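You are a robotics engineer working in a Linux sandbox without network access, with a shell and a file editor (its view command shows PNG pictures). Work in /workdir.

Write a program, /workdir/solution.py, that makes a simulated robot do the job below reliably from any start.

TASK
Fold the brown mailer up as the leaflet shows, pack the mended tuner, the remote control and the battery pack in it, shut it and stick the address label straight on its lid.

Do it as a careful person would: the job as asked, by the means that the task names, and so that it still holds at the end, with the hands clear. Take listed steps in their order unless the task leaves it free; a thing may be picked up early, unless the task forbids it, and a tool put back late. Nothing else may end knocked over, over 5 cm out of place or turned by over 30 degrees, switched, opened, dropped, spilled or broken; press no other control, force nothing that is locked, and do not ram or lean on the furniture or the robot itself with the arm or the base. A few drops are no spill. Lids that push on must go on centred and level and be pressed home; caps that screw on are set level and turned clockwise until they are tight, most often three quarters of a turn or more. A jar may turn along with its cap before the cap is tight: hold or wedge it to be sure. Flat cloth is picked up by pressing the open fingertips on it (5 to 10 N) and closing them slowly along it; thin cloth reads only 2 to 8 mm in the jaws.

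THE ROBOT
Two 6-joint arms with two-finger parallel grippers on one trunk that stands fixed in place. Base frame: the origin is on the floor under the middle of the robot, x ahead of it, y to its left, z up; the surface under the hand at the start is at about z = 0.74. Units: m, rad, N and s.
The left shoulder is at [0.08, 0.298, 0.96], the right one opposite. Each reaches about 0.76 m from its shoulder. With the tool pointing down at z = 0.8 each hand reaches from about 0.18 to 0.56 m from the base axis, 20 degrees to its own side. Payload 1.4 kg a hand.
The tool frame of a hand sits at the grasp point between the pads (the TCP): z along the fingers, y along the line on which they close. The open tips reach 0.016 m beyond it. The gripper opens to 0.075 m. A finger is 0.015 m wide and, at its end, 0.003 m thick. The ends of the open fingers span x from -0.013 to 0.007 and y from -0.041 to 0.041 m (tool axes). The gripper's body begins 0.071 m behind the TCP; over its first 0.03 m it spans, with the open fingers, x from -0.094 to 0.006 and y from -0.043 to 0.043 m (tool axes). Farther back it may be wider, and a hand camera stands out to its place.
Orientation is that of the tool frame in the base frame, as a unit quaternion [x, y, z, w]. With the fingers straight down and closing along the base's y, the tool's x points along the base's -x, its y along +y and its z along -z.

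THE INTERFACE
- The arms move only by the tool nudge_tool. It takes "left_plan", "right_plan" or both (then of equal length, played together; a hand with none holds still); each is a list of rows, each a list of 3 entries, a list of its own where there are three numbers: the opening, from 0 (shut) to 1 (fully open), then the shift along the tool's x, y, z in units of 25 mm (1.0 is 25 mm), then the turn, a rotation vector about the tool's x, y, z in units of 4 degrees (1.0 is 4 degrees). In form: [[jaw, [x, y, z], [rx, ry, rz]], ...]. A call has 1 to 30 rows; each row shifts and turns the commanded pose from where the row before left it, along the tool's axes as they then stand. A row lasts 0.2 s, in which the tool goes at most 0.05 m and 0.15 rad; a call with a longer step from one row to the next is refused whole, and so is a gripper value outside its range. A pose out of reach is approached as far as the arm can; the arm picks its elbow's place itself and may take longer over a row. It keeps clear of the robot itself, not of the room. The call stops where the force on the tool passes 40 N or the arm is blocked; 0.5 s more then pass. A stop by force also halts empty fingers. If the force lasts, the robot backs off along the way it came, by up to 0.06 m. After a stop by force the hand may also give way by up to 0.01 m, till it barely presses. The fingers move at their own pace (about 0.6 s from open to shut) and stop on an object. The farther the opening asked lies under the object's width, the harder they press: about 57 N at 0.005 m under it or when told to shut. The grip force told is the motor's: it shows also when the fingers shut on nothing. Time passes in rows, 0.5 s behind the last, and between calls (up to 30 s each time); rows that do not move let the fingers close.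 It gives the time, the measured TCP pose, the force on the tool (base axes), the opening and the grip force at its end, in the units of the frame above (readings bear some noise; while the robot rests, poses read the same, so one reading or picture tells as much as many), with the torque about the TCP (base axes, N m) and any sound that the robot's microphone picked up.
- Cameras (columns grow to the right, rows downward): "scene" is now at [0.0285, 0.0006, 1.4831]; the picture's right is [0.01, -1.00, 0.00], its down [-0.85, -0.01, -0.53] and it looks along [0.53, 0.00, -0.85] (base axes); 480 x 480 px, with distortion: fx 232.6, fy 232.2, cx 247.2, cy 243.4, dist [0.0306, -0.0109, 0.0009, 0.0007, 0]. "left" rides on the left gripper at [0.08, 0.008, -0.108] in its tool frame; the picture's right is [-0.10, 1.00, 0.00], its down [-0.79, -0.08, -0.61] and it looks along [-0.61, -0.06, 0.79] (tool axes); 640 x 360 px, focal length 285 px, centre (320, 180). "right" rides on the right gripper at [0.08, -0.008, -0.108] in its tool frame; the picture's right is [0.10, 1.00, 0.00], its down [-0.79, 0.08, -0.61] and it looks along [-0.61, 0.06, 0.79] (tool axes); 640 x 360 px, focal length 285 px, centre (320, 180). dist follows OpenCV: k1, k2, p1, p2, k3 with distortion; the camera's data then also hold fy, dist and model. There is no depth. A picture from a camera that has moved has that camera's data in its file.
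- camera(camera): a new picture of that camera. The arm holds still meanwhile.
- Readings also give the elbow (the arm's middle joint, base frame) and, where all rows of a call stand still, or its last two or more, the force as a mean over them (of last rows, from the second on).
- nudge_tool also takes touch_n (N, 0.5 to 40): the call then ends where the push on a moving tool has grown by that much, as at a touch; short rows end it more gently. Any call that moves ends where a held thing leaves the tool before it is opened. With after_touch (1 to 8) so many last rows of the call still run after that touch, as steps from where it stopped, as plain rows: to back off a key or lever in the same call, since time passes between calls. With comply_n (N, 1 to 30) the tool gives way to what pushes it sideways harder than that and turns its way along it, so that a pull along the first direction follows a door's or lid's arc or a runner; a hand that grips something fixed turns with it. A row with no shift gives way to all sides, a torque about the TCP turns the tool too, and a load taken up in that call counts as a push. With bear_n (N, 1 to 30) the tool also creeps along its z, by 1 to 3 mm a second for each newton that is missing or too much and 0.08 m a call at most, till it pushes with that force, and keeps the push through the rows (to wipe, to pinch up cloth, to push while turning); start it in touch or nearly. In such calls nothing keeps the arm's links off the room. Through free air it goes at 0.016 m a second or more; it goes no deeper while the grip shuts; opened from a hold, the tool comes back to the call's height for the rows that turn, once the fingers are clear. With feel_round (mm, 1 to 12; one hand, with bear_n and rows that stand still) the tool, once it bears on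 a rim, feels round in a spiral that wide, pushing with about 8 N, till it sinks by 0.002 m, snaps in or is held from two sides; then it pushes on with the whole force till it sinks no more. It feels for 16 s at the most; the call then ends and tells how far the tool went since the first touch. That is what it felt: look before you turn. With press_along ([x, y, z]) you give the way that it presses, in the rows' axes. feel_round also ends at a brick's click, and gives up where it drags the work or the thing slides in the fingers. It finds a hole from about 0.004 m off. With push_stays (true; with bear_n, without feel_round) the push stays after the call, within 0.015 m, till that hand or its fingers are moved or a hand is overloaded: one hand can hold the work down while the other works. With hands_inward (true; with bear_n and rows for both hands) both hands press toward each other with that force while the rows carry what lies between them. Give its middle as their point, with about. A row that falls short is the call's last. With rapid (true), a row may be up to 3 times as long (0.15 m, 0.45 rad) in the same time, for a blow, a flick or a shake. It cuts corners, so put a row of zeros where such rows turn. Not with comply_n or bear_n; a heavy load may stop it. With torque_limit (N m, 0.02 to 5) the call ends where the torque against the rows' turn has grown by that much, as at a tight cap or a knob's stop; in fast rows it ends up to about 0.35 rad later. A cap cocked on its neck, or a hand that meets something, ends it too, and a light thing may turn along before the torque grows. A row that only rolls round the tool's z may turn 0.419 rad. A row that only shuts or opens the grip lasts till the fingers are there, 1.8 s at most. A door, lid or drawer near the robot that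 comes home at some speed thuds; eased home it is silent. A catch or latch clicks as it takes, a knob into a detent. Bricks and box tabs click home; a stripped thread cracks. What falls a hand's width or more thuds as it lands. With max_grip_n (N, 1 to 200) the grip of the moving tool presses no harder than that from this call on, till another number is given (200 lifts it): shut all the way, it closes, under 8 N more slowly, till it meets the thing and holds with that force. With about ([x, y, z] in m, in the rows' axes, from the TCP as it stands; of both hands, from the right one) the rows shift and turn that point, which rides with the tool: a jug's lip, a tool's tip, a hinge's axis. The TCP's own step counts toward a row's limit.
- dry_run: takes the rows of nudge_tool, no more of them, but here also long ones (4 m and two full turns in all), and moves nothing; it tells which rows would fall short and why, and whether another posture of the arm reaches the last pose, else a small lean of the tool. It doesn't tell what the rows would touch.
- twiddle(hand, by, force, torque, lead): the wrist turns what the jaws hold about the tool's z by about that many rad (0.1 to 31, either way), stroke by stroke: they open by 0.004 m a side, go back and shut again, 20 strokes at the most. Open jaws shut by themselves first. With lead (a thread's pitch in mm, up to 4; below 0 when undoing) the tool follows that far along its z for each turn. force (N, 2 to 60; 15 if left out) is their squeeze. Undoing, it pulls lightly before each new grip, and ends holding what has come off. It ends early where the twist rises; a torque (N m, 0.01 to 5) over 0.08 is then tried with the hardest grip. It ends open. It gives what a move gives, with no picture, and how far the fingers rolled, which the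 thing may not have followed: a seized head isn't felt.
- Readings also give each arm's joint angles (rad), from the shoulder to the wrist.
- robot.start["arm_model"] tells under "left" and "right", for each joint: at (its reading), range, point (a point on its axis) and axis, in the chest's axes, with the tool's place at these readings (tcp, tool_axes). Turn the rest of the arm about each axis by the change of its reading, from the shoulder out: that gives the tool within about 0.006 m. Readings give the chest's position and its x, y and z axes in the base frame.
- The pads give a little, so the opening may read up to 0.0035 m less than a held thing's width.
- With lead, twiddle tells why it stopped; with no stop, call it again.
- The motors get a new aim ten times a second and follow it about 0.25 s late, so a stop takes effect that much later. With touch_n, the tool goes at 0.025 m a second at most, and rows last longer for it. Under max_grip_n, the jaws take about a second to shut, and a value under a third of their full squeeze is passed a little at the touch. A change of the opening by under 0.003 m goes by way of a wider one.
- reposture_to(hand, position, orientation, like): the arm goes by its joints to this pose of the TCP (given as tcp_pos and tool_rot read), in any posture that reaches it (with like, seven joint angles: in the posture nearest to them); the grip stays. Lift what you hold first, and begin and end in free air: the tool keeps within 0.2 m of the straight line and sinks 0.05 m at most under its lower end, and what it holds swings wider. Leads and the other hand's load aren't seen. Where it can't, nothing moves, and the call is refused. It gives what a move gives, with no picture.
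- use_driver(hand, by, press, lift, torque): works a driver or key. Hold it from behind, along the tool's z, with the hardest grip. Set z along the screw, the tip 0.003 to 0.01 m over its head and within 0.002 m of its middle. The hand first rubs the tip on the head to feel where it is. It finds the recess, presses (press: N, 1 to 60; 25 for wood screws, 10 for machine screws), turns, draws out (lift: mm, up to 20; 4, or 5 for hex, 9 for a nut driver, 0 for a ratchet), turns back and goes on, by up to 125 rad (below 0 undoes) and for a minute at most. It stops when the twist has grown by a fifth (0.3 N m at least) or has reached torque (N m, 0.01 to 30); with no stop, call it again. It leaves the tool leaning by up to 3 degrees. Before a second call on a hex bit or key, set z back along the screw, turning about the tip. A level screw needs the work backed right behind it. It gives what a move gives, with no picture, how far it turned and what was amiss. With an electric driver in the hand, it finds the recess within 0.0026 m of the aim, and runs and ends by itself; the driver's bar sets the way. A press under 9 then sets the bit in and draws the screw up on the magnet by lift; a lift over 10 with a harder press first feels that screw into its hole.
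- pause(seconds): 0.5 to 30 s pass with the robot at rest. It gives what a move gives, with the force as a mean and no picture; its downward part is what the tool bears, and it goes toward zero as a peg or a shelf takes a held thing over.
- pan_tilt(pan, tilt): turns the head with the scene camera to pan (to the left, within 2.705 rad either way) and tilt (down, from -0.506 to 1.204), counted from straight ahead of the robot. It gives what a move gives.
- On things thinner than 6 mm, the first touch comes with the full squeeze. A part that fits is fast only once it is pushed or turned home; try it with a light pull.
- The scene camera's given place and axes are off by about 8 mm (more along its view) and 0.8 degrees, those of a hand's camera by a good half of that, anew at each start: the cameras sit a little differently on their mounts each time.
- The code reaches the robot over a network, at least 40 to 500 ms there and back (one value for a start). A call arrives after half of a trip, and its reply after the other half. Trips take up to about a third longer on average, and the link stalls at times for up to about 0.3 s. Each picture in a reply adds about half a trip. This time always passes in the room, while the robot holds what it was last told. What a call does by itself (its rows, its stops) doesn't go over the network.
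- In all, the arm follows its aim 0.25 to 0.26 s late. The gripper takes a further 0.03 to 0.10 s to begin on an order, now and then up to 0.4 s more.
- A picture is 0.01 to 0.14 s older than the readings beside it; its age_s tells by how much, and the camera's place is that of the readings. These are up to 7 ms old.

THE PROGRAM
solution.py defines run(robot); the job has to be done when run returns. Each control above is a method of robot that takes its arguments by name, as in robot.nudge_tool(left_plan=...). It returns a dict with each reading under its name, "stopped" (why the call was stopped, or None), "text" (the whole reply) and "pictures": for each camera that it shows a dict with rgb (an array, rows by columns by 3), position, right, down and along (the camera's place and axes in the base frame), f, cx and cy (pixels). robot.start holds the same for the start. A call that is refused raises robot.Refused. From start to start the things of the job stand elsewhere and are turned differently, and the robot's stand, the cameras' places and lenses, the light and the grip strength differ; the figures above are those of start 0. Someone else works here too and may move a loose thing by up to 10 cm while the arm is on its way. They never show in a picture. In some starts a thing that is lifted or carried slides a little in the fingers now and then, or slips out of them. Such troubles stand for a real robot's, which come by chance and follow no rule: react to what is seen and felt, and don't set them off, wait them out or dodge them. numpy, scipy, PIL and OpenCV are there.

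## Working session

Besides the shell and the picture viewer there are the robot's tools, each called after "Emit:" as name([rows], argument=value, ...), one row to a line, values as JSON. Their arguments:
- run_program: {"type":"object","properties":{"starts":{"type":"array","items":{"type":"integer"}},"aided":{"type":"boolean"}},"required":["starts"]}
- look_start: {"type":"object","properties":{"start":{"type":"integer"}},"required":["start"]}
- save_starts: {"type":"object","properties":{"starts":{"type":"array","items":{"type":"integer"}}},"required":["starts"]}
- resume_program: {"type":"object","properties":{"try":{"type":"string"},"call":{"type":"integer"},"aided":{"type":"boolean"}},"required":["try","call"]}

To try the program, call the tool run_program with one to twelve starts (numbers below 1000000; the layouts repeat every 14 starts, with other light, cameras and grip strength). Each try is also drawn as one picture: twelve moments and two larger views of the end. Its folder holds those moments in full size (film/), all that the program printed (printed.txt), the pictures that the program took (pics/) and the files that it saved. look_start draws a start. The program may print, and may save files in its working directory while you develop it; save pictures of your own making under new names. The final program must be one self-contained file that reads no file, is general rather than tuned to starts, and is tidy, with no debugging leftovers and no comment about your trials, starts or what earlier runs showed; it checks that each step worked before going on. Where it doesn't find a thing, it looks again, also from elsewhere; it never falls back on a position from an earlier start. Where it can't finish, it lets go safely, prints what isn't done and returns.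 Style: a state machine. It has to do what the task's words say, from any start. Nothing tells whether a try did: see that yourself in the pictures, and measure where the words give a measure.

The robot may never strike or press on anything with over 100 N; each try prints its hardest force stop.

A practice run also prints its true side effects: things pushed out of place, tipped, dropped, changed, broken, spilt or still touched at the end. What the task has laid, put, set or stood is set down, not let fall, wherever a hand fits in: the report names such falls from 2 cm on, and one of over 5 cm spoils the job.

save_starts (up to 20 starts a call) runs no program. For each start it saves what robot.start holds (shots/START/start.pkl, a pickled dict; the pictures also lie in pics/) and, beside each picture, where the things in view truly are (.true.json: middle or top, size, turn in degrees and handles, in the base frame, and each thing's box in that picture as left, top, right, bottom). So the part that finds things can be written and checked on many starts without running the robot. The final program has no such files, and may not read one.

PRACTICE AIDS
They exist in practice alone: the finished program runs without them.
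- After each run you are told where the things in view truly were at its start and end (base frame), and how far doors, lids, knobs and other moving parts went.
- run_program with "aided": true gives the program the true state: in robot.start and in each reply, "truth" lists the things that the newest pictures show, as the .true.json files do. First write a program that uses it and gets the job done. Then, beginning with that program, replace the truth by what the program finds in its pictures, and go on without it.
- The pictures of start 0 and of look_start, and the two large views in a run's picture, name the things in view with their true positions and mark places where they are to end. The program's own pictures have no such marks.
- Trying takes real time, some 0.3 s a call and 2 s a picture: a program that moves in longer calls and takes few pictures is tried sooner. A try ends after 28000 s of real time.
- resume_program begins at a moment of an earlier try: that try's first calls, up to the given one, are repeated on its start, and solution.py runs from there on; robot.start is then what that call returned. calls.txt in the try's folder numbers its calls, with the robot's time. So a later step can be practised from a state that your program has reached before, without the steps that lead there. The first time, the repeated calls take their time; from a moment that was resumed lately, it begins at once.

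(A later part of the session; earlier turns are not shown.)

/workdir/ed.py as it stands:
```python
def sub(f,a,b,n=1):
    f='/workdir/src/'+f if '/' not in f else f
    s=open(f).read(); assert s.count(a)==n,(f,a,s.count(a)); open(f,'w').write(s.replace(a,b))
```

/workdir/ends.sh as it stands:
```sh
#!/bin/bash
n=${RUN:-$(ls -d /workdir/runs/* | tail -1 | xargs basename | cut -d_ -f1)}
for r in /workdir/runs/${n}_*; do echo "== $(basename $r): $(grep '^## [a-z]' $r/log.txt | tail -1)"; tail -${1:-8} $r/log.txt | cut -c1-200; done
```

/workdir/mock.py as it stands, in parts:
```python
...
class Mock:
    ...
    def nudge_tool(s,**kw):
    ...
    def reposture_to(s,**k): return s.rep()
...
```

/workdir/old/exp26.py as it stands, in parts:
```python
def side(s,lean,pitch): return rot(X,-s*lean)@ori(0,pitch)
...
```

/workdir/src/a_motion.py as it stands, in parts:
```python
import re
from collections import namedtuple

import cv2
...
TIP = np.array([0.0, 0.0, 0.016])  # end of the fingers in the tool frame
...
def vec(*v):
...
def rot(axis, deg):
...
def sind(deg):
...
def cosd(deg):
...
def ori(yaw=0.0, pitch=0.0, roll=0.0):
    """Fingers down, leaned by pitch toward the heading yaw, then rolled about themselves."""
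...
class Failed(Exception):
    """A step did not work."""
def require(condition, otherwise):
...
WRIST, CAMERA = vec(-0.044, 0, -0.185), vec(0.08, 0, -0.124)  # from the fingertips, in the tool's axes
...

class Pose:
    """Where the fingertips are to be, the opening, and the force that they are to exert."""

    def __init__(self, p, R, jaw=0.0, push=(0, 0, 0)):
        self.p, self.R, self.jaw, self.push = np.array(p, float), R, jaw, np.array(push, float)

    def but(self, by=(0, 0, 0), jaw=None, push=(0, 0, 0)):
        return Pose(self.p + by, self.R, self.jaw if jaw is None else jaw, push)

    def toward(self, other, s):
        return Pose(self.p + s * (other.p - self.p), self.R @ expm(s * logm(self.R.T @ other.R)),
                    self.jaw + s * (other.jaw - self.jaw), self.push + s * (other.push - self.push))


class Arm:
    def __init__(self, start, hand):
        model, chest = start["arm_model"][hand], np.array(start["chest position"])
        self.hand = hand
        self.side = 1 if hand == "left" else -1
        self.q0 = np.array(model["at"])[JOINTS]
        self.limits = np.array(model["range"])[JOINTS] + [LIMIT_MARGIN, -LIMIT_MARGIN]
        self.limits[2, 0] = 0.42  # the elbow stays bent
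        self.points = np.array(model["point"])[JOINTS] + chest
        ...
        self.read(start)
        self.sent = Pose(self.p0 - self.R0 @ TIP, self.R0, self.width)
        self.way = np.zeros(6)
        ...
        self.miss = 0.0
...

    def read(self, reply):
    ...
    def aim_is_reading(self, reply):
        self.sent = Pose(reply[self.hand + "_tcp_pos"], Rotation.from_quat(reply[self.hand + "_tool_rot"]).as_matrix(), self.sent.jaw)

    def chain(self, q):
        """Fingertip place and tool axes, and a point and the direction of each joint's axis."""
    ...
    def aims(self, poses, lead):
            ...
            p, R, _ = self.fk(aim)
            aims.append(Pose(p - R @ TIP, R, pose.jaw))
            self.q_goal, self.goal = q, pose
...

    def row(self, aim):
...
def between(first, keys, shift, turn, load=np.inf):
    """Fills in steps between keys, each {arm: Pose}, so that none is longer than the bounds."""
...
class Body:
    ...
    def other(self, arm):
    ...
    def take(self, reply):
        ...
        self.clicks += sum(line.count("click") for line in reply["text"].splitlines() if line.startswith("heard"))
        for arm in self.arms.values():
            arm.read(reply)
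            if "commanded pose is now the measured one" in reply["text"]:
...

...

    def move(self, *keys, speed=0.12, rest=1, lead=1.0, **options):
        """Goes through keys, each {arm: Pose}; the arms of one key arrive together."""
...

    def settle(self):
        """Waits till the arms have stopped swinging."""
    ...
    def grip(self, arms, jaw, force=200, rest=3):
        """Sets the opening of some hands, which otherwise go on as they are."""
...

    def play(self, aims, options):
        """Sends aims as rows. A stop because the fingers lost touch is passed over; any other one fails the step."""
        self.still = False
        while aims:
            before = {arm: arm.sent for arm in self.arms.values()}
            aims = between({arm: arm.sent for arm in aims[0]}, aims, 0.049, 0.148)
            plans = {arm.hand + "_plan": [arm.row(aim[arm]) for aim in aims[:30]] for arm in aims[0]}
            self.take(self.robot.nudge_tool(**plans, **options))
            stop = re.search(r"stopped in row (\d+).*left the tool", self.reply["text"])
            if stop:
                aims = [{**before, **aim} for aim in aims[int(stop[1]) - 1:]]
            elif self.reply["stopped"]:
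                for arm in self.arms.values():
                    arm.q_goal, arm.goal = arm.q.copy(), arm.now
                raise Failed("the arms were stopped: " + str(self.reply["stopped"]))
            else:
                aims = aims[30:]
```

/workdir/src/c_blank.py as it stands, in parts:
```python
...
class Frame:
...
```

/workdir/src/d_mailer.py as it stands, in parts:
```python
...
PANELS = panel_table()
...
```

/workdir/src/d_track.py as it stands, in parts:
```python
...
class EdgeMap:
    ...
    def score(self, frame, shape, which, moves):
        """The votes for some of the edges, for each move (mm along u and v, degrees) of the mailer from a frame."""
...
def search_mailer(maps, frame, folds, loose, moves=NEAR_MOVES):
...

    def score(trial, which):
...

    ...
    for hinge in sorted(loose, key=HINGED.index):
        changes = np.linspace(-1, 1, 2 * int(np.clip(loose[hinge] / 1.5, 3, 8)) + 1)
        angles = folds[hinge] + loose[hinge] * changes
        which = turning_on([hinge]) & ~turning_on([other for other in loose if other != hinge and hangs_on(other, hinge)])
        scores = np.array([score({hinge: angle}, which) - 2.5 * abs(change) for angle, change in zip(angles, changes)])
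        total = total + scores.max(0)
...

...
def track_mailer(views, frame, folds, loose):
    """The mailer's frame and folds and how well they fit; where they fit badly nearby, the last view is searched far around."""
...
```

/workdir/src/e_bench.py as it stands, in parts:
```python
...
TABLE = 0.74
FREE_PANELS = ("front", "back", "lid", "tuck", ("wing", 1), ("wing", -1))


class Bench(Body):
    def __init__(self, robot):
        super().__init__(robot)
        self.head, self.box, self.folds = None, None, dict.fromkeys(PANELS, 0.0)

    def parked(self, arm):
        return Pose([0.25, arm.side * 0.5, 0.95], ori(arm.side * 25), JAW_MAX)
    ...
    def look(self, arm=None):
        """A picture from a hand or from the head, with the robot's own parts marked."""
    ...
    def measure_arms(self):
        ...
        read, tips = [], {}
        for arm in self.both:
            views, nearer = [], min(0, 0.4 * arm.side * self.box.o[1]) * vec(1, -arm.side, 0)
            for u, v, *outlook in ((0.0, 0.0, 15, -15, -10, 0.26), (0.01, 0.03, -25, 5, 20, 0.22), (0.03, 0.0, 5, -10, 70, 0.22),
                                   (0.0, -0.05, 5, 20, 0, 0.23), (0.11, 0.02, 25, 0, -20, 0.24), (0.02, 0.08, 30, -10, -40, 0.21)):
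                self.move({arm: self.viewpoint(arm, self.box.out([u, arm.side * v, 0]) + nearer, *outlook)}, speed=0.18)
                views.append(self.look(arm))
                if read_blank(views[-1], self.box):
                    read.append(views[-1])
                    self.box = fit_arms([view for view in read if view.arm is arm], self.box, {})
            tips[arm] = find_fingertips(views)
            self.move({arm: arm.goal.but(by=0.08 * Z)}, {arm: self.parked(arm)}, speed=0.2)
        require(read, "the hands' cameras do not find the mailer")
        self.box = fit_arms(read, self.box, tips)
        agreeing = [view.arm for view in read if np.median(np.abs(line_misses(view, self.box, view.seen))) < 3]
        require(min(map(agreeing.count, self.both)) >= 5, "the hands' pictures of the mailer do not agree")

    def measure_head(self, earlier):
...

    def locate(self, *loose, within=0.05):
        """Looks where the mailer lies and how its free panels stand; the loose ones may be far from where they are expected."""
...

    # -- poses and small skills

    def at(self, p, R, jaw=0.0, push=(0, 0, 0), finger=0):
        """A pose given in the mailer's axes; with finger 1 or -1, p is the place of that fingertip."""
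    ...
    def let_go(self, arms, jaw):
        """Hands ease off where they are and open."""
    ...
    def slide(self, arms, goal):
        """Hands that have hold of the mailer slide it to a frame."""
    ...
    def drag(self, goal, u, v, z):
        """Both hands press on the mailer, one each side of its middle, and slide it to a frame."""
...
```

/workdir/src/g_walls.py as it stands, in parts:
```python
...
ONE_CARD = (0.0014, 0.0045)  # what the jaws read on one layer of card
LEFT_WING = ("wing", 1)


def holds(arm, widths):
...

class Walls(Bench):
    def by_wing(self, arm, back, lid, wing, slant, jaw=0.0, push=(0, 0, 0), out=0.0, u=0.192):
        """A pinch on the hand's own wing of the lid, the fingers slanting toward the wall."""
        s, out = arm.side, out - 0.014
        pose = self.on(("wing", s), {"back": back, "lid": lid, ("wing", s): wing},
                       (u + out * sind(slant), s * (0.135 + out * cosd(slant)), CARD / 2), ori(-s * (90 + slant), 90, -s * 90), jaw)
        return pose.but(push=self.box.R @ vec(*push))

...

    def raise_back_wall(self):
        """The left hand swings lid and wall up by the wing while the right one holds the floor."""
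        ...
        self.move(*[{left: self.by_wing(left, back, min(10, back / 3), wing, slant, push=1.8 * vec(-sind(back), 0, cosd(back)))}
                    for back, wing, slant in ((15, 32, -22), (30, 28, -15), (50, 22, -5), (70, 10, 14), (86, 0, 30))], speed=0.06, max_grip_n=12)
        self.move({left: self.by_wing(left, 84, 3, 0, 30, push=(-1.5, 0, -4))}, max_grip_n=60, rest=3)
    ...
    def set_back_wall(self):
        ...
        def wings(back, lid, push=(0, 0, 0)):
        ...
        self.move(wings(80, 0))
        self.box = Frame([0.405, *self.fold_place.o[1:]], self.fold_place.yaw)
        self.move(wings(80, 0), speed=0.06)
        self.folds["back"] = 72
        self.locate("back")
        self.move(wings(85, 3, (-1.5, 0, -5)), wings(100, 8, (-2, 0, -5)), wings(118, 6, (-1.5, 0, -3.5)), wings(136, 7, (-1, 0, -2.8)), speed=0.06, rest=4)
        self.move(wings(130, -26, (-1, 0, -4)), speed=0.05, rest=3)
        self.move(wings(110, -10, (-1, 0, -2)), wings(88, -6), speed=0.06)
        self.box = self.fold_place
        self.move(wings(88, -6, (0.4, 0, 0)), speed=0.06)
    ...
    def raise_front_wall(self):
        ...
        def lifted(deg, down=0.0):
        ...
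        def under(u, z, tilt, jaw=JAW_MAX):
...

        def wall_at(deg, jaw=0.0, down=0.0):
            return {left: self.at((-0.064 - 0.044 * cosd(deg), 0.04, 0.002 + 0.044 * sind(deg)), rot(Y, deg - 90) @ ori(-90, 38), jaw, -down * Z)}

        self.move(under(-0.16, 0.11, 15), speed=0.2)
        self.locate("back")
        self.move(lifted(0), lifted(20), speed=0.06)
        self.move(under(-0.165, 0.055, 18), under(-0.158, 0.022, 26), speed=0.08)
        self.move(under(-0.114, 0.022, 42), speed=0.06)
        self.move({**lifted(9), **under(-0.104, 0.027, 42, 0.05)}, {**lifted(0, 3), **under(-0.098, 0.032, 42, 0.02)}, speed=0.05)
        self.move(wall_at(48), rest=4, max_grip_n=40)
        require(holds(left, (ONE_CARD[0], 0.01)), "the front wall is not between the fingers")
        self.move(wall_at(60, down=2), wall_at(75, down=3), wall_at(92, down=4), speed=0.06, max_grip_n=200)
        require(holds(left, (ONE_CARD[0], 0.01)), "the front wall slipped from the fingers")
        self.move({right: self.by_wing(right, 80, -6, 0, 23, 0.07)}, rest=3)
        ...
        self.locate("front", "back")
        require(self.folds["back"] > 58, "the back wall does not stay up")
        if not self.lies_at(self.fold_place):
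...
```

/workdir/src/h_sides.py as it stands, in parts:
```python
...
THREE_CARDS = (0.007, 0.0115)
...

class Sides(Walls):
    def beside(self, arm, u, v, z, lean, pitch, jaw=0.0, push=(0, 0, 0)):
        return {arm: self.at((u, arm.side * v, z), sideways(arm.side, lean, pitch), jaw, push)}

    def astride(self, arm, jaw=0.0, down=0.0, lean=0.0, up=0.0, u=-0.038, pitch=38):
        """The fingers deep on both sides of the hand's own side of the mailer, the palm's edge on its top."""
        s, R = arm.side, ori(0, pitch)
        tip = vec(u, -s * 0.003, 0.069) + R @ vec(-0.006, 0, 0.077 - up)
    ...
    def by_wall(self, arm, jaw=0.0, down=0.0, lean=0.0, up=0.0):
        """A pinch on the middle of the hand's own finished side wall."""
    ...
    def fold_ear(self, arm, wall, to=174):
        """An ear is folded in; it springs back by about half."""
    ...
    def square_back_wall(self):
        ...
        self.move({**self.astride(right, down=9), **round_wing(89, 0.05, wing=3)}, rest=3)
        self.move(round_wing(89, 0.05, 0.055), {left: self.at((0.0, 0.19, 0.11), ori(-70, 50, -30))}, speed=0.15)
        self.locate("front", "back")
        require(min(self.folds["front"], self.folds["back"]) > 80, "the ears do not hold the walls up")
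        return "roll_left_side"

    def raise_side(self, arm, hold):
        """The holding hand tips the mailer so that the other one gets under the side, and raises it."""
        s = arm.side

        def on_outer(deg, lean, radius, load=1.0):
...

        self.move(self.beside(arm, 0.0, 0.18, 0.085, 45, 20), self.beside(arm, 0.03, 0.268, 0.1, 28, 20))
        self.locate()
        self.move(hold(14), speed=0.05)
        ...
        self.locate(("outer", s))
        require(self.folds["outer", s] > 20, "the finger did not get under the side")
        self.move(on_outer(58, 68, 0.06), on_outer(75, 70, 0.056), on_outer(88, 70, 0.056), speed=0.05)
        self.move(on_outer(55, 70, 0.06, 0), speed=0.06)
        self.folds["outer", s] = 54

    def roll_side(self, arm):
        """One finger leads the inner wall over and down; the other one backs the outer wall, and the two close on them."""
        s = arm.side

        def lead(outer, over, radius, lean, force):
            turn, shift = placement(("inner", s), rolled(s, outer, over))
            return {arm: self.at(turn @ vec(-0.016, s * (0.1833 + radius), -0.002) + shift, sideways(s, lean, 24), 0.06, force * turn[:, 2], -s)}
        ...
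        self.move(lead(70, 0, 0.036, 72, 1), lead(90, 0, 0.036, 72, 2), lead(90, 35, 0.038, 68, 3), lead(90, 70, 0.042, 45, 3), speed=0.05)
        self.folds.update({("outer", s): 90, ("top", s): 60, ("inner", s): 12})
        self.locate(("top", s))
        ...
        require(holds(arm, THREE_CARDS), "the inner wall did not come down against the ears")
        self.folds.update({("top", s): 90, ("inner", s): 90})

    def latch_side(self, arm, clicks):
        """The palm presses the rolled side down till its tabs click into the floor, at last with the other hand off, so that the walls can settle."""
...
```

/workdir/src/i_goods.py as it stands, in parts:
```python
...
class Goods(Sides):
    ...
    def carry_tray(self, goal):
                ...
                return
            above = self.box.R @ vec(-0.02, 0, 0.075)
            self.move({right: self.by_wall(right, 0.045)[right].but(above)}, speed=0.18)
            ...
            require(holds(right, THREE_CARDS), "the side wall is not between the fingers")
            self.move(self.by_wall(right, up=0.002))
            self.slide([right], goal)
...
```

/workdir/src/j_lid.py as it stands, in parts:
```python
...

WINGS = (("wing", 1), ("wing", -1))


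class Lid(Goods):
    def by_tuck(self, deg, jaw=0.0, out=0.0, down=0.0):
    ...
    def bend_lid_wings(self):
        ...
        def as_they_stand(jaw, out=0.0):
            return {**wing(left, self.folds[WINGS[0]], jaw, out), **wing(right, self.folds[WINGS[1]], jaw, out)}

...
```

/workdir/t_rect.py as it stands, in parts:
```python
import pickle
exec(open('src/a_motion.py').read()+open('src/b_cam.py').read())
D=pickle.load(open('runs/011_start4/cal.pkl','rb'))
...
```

```bash
cd /workdir; bash ends.sh 30
```

```text
== 097_start0: 
#484 run+9: (419,-54)y39 F=84 Lid=-11 rfe=90 rbe=90 ro=90 rt=88 ri=91 | re(0,0,-2)F(-3,3,0)
#485 run+10: (419,-54)y39 B=84 lfe=90 | re(-2,2,-2)F(-3,0,1)
astride open ok 0.8 0.7 [array([ 0.,  0., -2.,  0.,  0.,  0.]), array([0., 0., 0., 0., 0., 0.])] [-0.7 -0.3 -0.8] 0.0302
#487 run+12: (416,-50)y39 ri=92 | re(-2,0,-2)F(-4,1,2)w8.7
pinch ok 0.8 1.4 [array([0., 0., 0., 0., 0., 0.]), array([-1., -1.,  2., -1., -2., -1.])] [-1.1  0.  -0.1] 0.0087
#489 run+13: (416,-50)y39  | re(-5,1,-4)F(1,0,14)w8.7
other while pushing ok 0.8 1.8 [array([ 1., -1.,  0., -2.,  0.,  0.]), array([0., 0., 0., 0., 0., 0.])] [ 0.1 -0.1 13.6] 0.0087
push aim ok 0.8 1.8 [array([0., 0., 0., 0., 0., 0.]), array([ 0.,  0.,  0., -1.,  0.,  0.])] [-0.3 -0.4 15.1] 0.0087
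push here ok 0.8 1.6 [array([0., 0., 0., 0., 0., 0.]), array([-1.,  0., -2., -7., -3.,  0.])] [-1.6  0.4  4.1] 0.0087
#493 run+16: (416,-50)y39  | re(-4,0,-4)F(1,-1,14)w8.7
```

```bash
cd /workdir && cp -r src old/src_097 && python3 - <<'E'
from ed import sub
f='a_motion.py'
sub(f,'import re\nfrom collections import namedtuple','import re\nfrom collections import Counter, namedtuple\nfrom contextlib import suppress')
sub(f,'''

class Pose:''','''

def off_beam(p, R):
    """The nearest place ahead of p at which a hand's camera and wrist clear the beam that carries the arms."""
    needs = [0.15 + np.sqrt(radius ** 2 - max(0, z - 0.89) ** 2) - x
             for (x, _, z), radius in ((p + R @ CAMERA, 0.043), (p + R @ WRIST, 0.062)) if z < 0.89 + radius]
    return p + max([0, *needs]) * X


class Pose:''')
sub(f,'aims.append(Pose(p - R @ TIP, R, pose.jaw))','aims.append(Pose(off_beam(p, R) - R @ TIP, R, pose.jaw))')
s=open('src/'+f).read()
a=s.index('        for arm in self.arms.values():\n            arm.read(reply)'); b=s.index('    def move(')
s=s[:a]+'''        for arm in self.both:
            arm.read(reply)
            if "commanded pose is now the measured one" in reply["text"] or arm.hand + " hand out of reach" in reply["text"]:
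                arm.aim_is_reading(reply)

    def agree_on_aims(self):
        """After a stop or a row that fell short the robot's aim is known only roughly, so it is set anew."""
        for arm in self.both:
            if not arm.aim_known:
                with suppress(self.robot.Refused):
                    reply = self.robot.reposture_to(hand=arm.hand, position=arm.sent.p.tolist(), like=self.reply[arm.hand + "_joint angles"],
                                                    orientation=Rotation.from_matrix(arm.sent.R).as_quat().tolist())
                    arm.aim_known = True
                    self.take(reply)

'''+s[b:]
a=s.index('    def play(')
s=s[:a]+'''    def play(self, aims, options):
        """Sends aims as rows. Goes on gently after the fingers have lost touch, and once after a jolt; any other stop fails the step."""
        self.still, jolts = False, 0
        while aims:
            before = {arm: arm.sent for arm in self.both}
            aims = between({arm: arm.sent for arm in aims[0]}, aims, 0.049, 0.148)
            plans = {arm.hand + "_plan": [arm.row(aim[arm]) for aim in aims[:30]] for arm in aims[0]}
            self.take(self.robot.nudge_tool(**plans, **options))
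            stopped, stop = self.reply["stopped"], re.search(r"stopped in row (\\d+).*(left the tool|passed its limit)", self.reply["text"])
            self.agree_on_aims()
            jolts += bool(stop) and stop[2] != "left the tool"
            if stop and jolts < 2:
                aims = [{**before, **aim} for aim in aims[int(stop[1]) - 1:]]
                aims[:1] = between({arm: arm.sent.but(jaw=aim.jaw) for arm, aim in aims[0].items()}, aims[:1], 0.007, 0.06)
            elif stopped:
                for arm in self.both:
                    arm.q_goal, arm.goal = arm.q.copy(), arm.now
                raise Failed(f"the arms were {stopped}")
            else:
                aims = aims[30:]
'''
open('src/'+f,'w').write(s)
sub(f,'''.as_matrix(), self.sent.jaw)
''','''.as_matrix(), self.sent.jaw)
        self.aim_known = False
''')
sub(f,'self.sent = Pose(self.p0 - self.R0 @ TIP, self.R0, self.width)','self.sent, self.aim_known = Pose(self.p0 - self.R0 @ TIP, self.R0, self.width), True')

f='d_track.py'
sub(f,'''        changes = np.linspace(-1, 1, 2 * int(np.clip(loose[hinge] / 1.5, 3, 8)) + 1)
        angles = folds[hinge] + loose[hinge] * changes
''','''        angles = folds[hinge] + loose[hinge] * np.linspace(-1, 1, 2 * int(max(min(loose[hinge] / 1.5, 8), loose[hinge] / 3.5)) + 1)
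        angles = np.unique(np.clip(angles, -20, 120))
''')
sub(f,'score({hinge: angle}, which) - 2.5 * abs(change) for angle, change in zip(angles, changes)]','score({hinge: angle}, which) - 2.5 * abs(angle - folds[hinge]) / min(loose[hinge], 45) for angle in angles]')

f='e_bench.py'
sub(f,'FREE_PANELS = ("front", "back", "lid", "tuck", ("wing", 1), ("wing", -1))\n','WINGS = LEFT_WING, RIGHT_WING = ("wing", 1), ("wing", -1)\n')
sub(f,'''dict.fromkeys(PANELS, 0.0)
''','''dict.fromkeys(PANELS, 0.0)
        self.fast = {}  # the folds that can no longer move
''')
s=open('src/'+f).read()
a=s.index('    def locate('); b=s.index('    # -- poses')
s=s[:a]+'''    def match_mailer(self, reach, guesses):
        """All cameras look where the mailer lies and how its panels stand, searching from guessed folds by {panel: degrees either way}."""
        views = [self.look(arm) for arm in (*self.both, None)]
        reach = {panel: deg for panel, deg in reach.items() if panel not in self.fast}
        frame, folds, fit = max((track_mailer(views, self.box, {**guess, **self.fast}, reach) for guess in guesses), key=lambda found: found[2])
        require(fit > 0.2, "the mailer does not look as it should")
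        self.box = frame
        self.folds.update({panel: folds[panel] for panel in ("lid", "tuck", *WINGS, *reach)} | self.fast)

    def locate(self, *loose, within=0.05):
        """Looks at the mailer; the loose panels may stand well off where they are expected."""
        before = self.box
        self.match_mailer({"back": 6} | {panel: {"back": 12, "front": 12, "lid": 18}.get(panel, 32) for panel in loose}, [self.folds])
        require(np.linalg.norm(self.box.o - before.o) < within, "the mailer has moved")

'''+s[b:]
open('src/'+f,'w').write(s)

f='g_walls.py'
sub(f,'LEFT_WING = ("wing", 1)\n','SET_WALL = 54  # a wall that rests steeper than this has been bent far over\nWALL_SWING = ((15, 32, -22), (30, 28, -15), (50, 22, -5), (70, 10, 14), (86, 0, 30))  # back wall, wing and slant of the fingers\n')
sub(f,'''    def raise_back_wall(self):''','''    def retake_wing(self):
        """The left hand takes its wing where the half-raised back wall holds it in the air."""
        left = self.left

        def round_wing(jaw, out=0.0):
            back, lid = self.folds["back"], self.folds["lid"]
            slant = np.interp(back + lid, *np.transpose(WALL_SWING)[::2])
            return {left: self.by_wing(left, back, lid, max(self.folds[LEFT_WING], 44 - 0.8 * (back + lid)), slant, jaw, out=out)}

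        self.wall_is_set = self.folds["back"] > SET_WALL
        if not self.wall_is_set:
            self.drag(Frame(self.flat_place.o + 0.02 * X, 0), 0.0, 0.11, 0.004)
        self.move({left: self.at((0.02, 0.24, 0.17), ori(-70, 45), 0.05)}, round_wing(0.05, 0.06), speed=0.15)
        self.locate("back", "lid", LEFT_WING)
        self.move(round_wing(0.05, 0.05), round_wing(0.03), speed=0.06)
        self.grip([left], 0.0, 25, rest=6)
        require(holds(left, ONE_CARD), "the wing is not between the fingers")
        return "set_back_wall" if self.wall_is_set else "raise_back_wall"

    def raise_back_wall(self):''')
sub(f,'in ((15, 32, -22), (30, 28, -15), (50, 22, -5), (70, 10, 14), (86, 0, 30))]','in WALL_SWING if back > self.folds["back"]]')
sub(f,'''        self.box = Frame([0.405, *self.fold_place.o[1:]], self.fold_place.yaw)
        self.move(wings(80, 0), speed=0.06)
        self.folds["back"] = 72
        self.locate("back")
        self.move(wings(85, 3, (-1.5, 0, -5)), wings(100, 8, (-2, 0, -5)), wings(118, 6, (-1.5, 0, -3.5)), wings(136, 7, (-1, 0, -2.8)), speed=0.06, rest=4)
        self.move(wings(130, -26, (-1, 0, -4)), speed=0.05, rest=3)
        self.move(wings(110, -10, (-1, 0, -2)), wings(88, -6), speed=0.06)
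''','''        if not self.wall_is_set:
            self.box = Frame([0.405, *self.fold_place.o[1:]], self.fold_place.yaw)
            self.move(wings(80, 0), speed=0.06)
            self.folds["back"] = 72
            self.locate("back")
            self.move(wings(85, 3, (-1.5, 0, -5)), wings(100, 8, (-2, 0, -5)), wings(118, 6, (-1.5, 0, -3.5)), wings(136, 7, (-1, 0, -2.8)), speed=0.06, rest=4)
            self.move(wings(130, -26, (-1, 0, -4)), speed=0.05, rest=3)
            self.move(wings(110, -10, (-1, 0, -2)), wings(88, -6), speed=0.06)
''')
sub(f,'''        self.move(under(-0.16, 0.11, 15), speed=0.2)
        self.locate("back")
        self.move(lifted(0), lifted(20), speed=0.06)
        self.move(under(-0.165, 0.055, 18), under(-0.158, 0.022, 26), speed=0.08)
        self.move(under(-0.114, 0.022, 42), speed=0.06)
        self.move({**lifted(9), **under(-0.104, 0.027, 42, 0.05)}, {**lifted(0, 3), **under(-0.098, 0.032, 42, 0.02)}, speed=0.05)
''','''        self.move(under(-0.16, 0.11, 15), speed=0.2)
        self.locate("front", "back")
        if self.folds["front"] > 28:
            self.move(wall_at(max(40, self.folds["front"]), 0.05, radius=0.09), {**lifted(0, 3), **wall_at(48, 0.03)}, speed=0.06)
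        else:
            self.move(lifted(0), lifted(20), speed=0.06)
            self.move(under(-0.165, 0.055, 18), under(-0.158, 0.022, 26), speed=0.08)
            self.move(under(-0.114, 0.022, 42), speed=0.06)
            self.move({**lifted(9), **under(-0.104, 0.027, 42, 0.05)}, {**lifted(0, 3), **under(-0.098, 0.032, 42, 0.02)}, speed=0.05)
''')
sub(f,'''        def wall_at(deg, jaw=0.0, down=0.0):
            return {left: self.at((-0.064 - 0.044 * cosd(deg), 0.04, 0.002 + 0.044 * sind(deg)), rot(Y, deg - 90) @ ori(-90, 38), jaw, -down * Z)}
''','''        def wall_at(deg, jaw=0.0, down=0.0, radius=0.044):
            v, pitch = (0.07, 15) if self.side_is_up(left) else (0.04, 38)
            return {left: self.at((-0.064 - radius * cosd(deg), v, 0.002 + radius * sind(deg)), rot(Y, deg - 90) @ ori(-90, pitch), jaw, -down * Z)}
''')
sub(f,'self.folds["back"] > 58','self.folds["back"] > SET_WALL')
sub(f,'''class Walls(Bench):
''','''class Walls(Bench):
    wall_is_set = False

    def side_is_up(self, arm):
        return self.folds["outer", arm.side] > 20

''')

f='h_sides.py'
s=open('src/'+f).read()
a=s.index('    def latch_side(')
s=s[:a]+'''    def retake_side(self):
        self.take_wall(self.rolling_hand)
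        return "latch_side"

    def latch_side(self):
        """The palm presses the rolled side down till its tabs click into the floor, at last with the other hand off, so that the walls can settle."""
        arm = self.rolling_hand

        def clicks_under(force):
            self.move(self.astride(arm, 0.013, force, u=-0.028), speed=0.04)
            self.grip([arm], 0.0, 40)
            self.grip([arm], 0.013, rest=4)
            return self.clicks >= 2

        self.grip([arm], 0.011)
        self.locate()
        self.move(self.astride(arm, 0.011, up=0.02, u=-0.028), speed=0.05)
        self.move(self.astride(arm, 0.011, u=-0.028), self.astride(arm, 0.011, 6, u=-0.028), speed=0.025)
        latched = any(clicks_under(force) for force in (11, 14))
        self.leave_wall(self.other(arm))
        require(latched or any(clicks_under(force) for force in (14, 17, 20, 22, 22)), "the side's tabs did not click home")
        self.move(self.astride(arm, 0.013, u=-0.028, up=0.004), speed=0.05)
        self.leave_wall(arm)
        return "finish_side"

    def finish_side(self):
        arm = self.rolling_hand
        self.fast |= {"front": 85} | {(name, arm.side): 90 for name in ("front ear", "back ear", "outer", "top", "inner")}
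        return "change_sides" if arm is self.left else "turn_tray"

    def change_sides(self):
        """The left hand holds the mailer by its finished side."""
        left = self.left
        self.take_wall(left)
        self.move(self.by_wall(left, up=0.002))
        self.slide([left], self.second_place)
        self.move(self.by_wall(left, down=12))
        self.locate(("front ear", -1), ("back ear", -1))
        return "raise_side"

    def take_wall(self, arm):
        def above(share):
            return {arm: self.by_wall(arm, 0.045)[arm].but(share * self.box.R @ vec(-0.02, 0, 0.075))}

        self.move(above(1), speed=0.18)
        self.locate()
        self.move(above(0.8), self.by_wall(arm, 0.03), speed=0.08)
        self.grip([arm], 0.0)
        require(holds(arm, THREE_CARDS), "the side wall is not between the fingers")

    def leave_wall(self, arm):
        self.let_go([arm], 0.04)
        self.move({arm: arm.goal.but(self.box.R @ vec(-0.025, 0, 0.085))}, speed=0.08)
'''
open('src/'+f,'w').write(s)
sub(f,'return "roll_left_side"','return "raise_side"')
sub(f,'''class Sides(Walls):
''','''class Sides(Walls):
    @property
    def rolling_hand(self):
        """The hand whose side is the next to be finished, if any."""
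        return next((arm for arm in self.both if ("outer", arm.side) not in self.fast), None)

''')
sub(f,'''    def raise_side(self, arm, hold):
        """The holding hand tips the mailer so that the other one gets under the side, and raises it."""
        s = arm.side
''','''    def raise_side(self):
        """With the ears in, the holding hand tips the mailer so that the other one gets under the side, and raises it."""
        arm = self.rolling_hand
        s = arm.side

        def hold(lean):
            return self.astride(self.right, down=9, lean=lean) if arm is self.left else self.by_wall(self.left, down=4 if lean else 12, lean=lean)
''')
sub(f,'''        self.move(self.beside(arm, 0.0, 0.18, 0.085, 45, 20), self.beside(arm, 0.03, 0.268, 0.1, 28, 20))
''','''        if self.side_is_up(arm):
            self.move(self.beside(arm, 0.02, 0.26, 0.15, 35, 20), self.beside(arm, 0.0, 0.24, 0.06, 60, 22), on_outer(28, 65, 0.075, 0))
            self.move(on_outer(55, 70, 0.06, 0), speed=0.06)
            self.folds["outer", s] = 54
            return "roll_side"
        self.fold_ear(arm, "front")
        self.fold_ear(arm, "back")
        self.move(self.beside(arm, 0.0, 0.18, 0.085, 45, 20), self.beside(arm, 0.03, 0.268, 0.1, 28, 20))
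''')
sub(f,'require(self.folds["outer", s] > 20,','require(self.side_is_up(arm),')
sub(f,'''        self.folds["outer", s] = 54

    def roll_side(self, arm):
        """One finger leads the inner wall over and down; the other one backs the outer wall, and the two close on them."""
        s = arm.side
''','''        self.folds["outer", s] = 54
        return "roll_side"

    def roll_side(self):
        """One finger leads the inner wall over and down; the other one backs the outer wall, and the two close on them."""
        arm, self.clicks = self.rolling_hand, 0
        s = arm.side
''')
sub(f,'''        self.folds.update({("top", s): 90, ("inner", s): 90})
''','''        self.folds.update({("top", s): 90, ("inner", s): 90})
        return "latch_side"
''')
sub(f,'("top", s): 60, ("inner", s): 12}','("top", s): 60, ("inner", s): max(12, self.folds["inner", s])}')
sub(f,'{left: self.at((0.0, 0.19, 0.11), ori(-70, 50, -30))}','{left: self.at((0.0, 0.19, 0.15 if self.side_is_up(left) else 0.11), ori(-70, 50, -30))}')

f='i_goods.py'
s=open('src/'+f).read()
a=s.index('            above = self.box.R @ vec(-0.02'); b=s.index('            self.move(self.by_wall(right, up=0.002))')
s=s[:a]+'            self.take_wall(right)\n'+s[b:]
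open('src/'+f,'w').write(s)
f='j_lid.py'
sub(f,'WINGS = (("wing", 1), ("wing", -1))\n\n\n','')
s=open('src/'+f).read().replace('WINGS[0]','LEFT_WING').replace('WINGS[1]','RIGHT_WING');open('src/'+f,'w').write(s)
E
python3 --version; grep -l -i "someone\|moved by" runs/*/printed.txt runs/*/calls.txt | head
```

```text
Python 3.13.15
```

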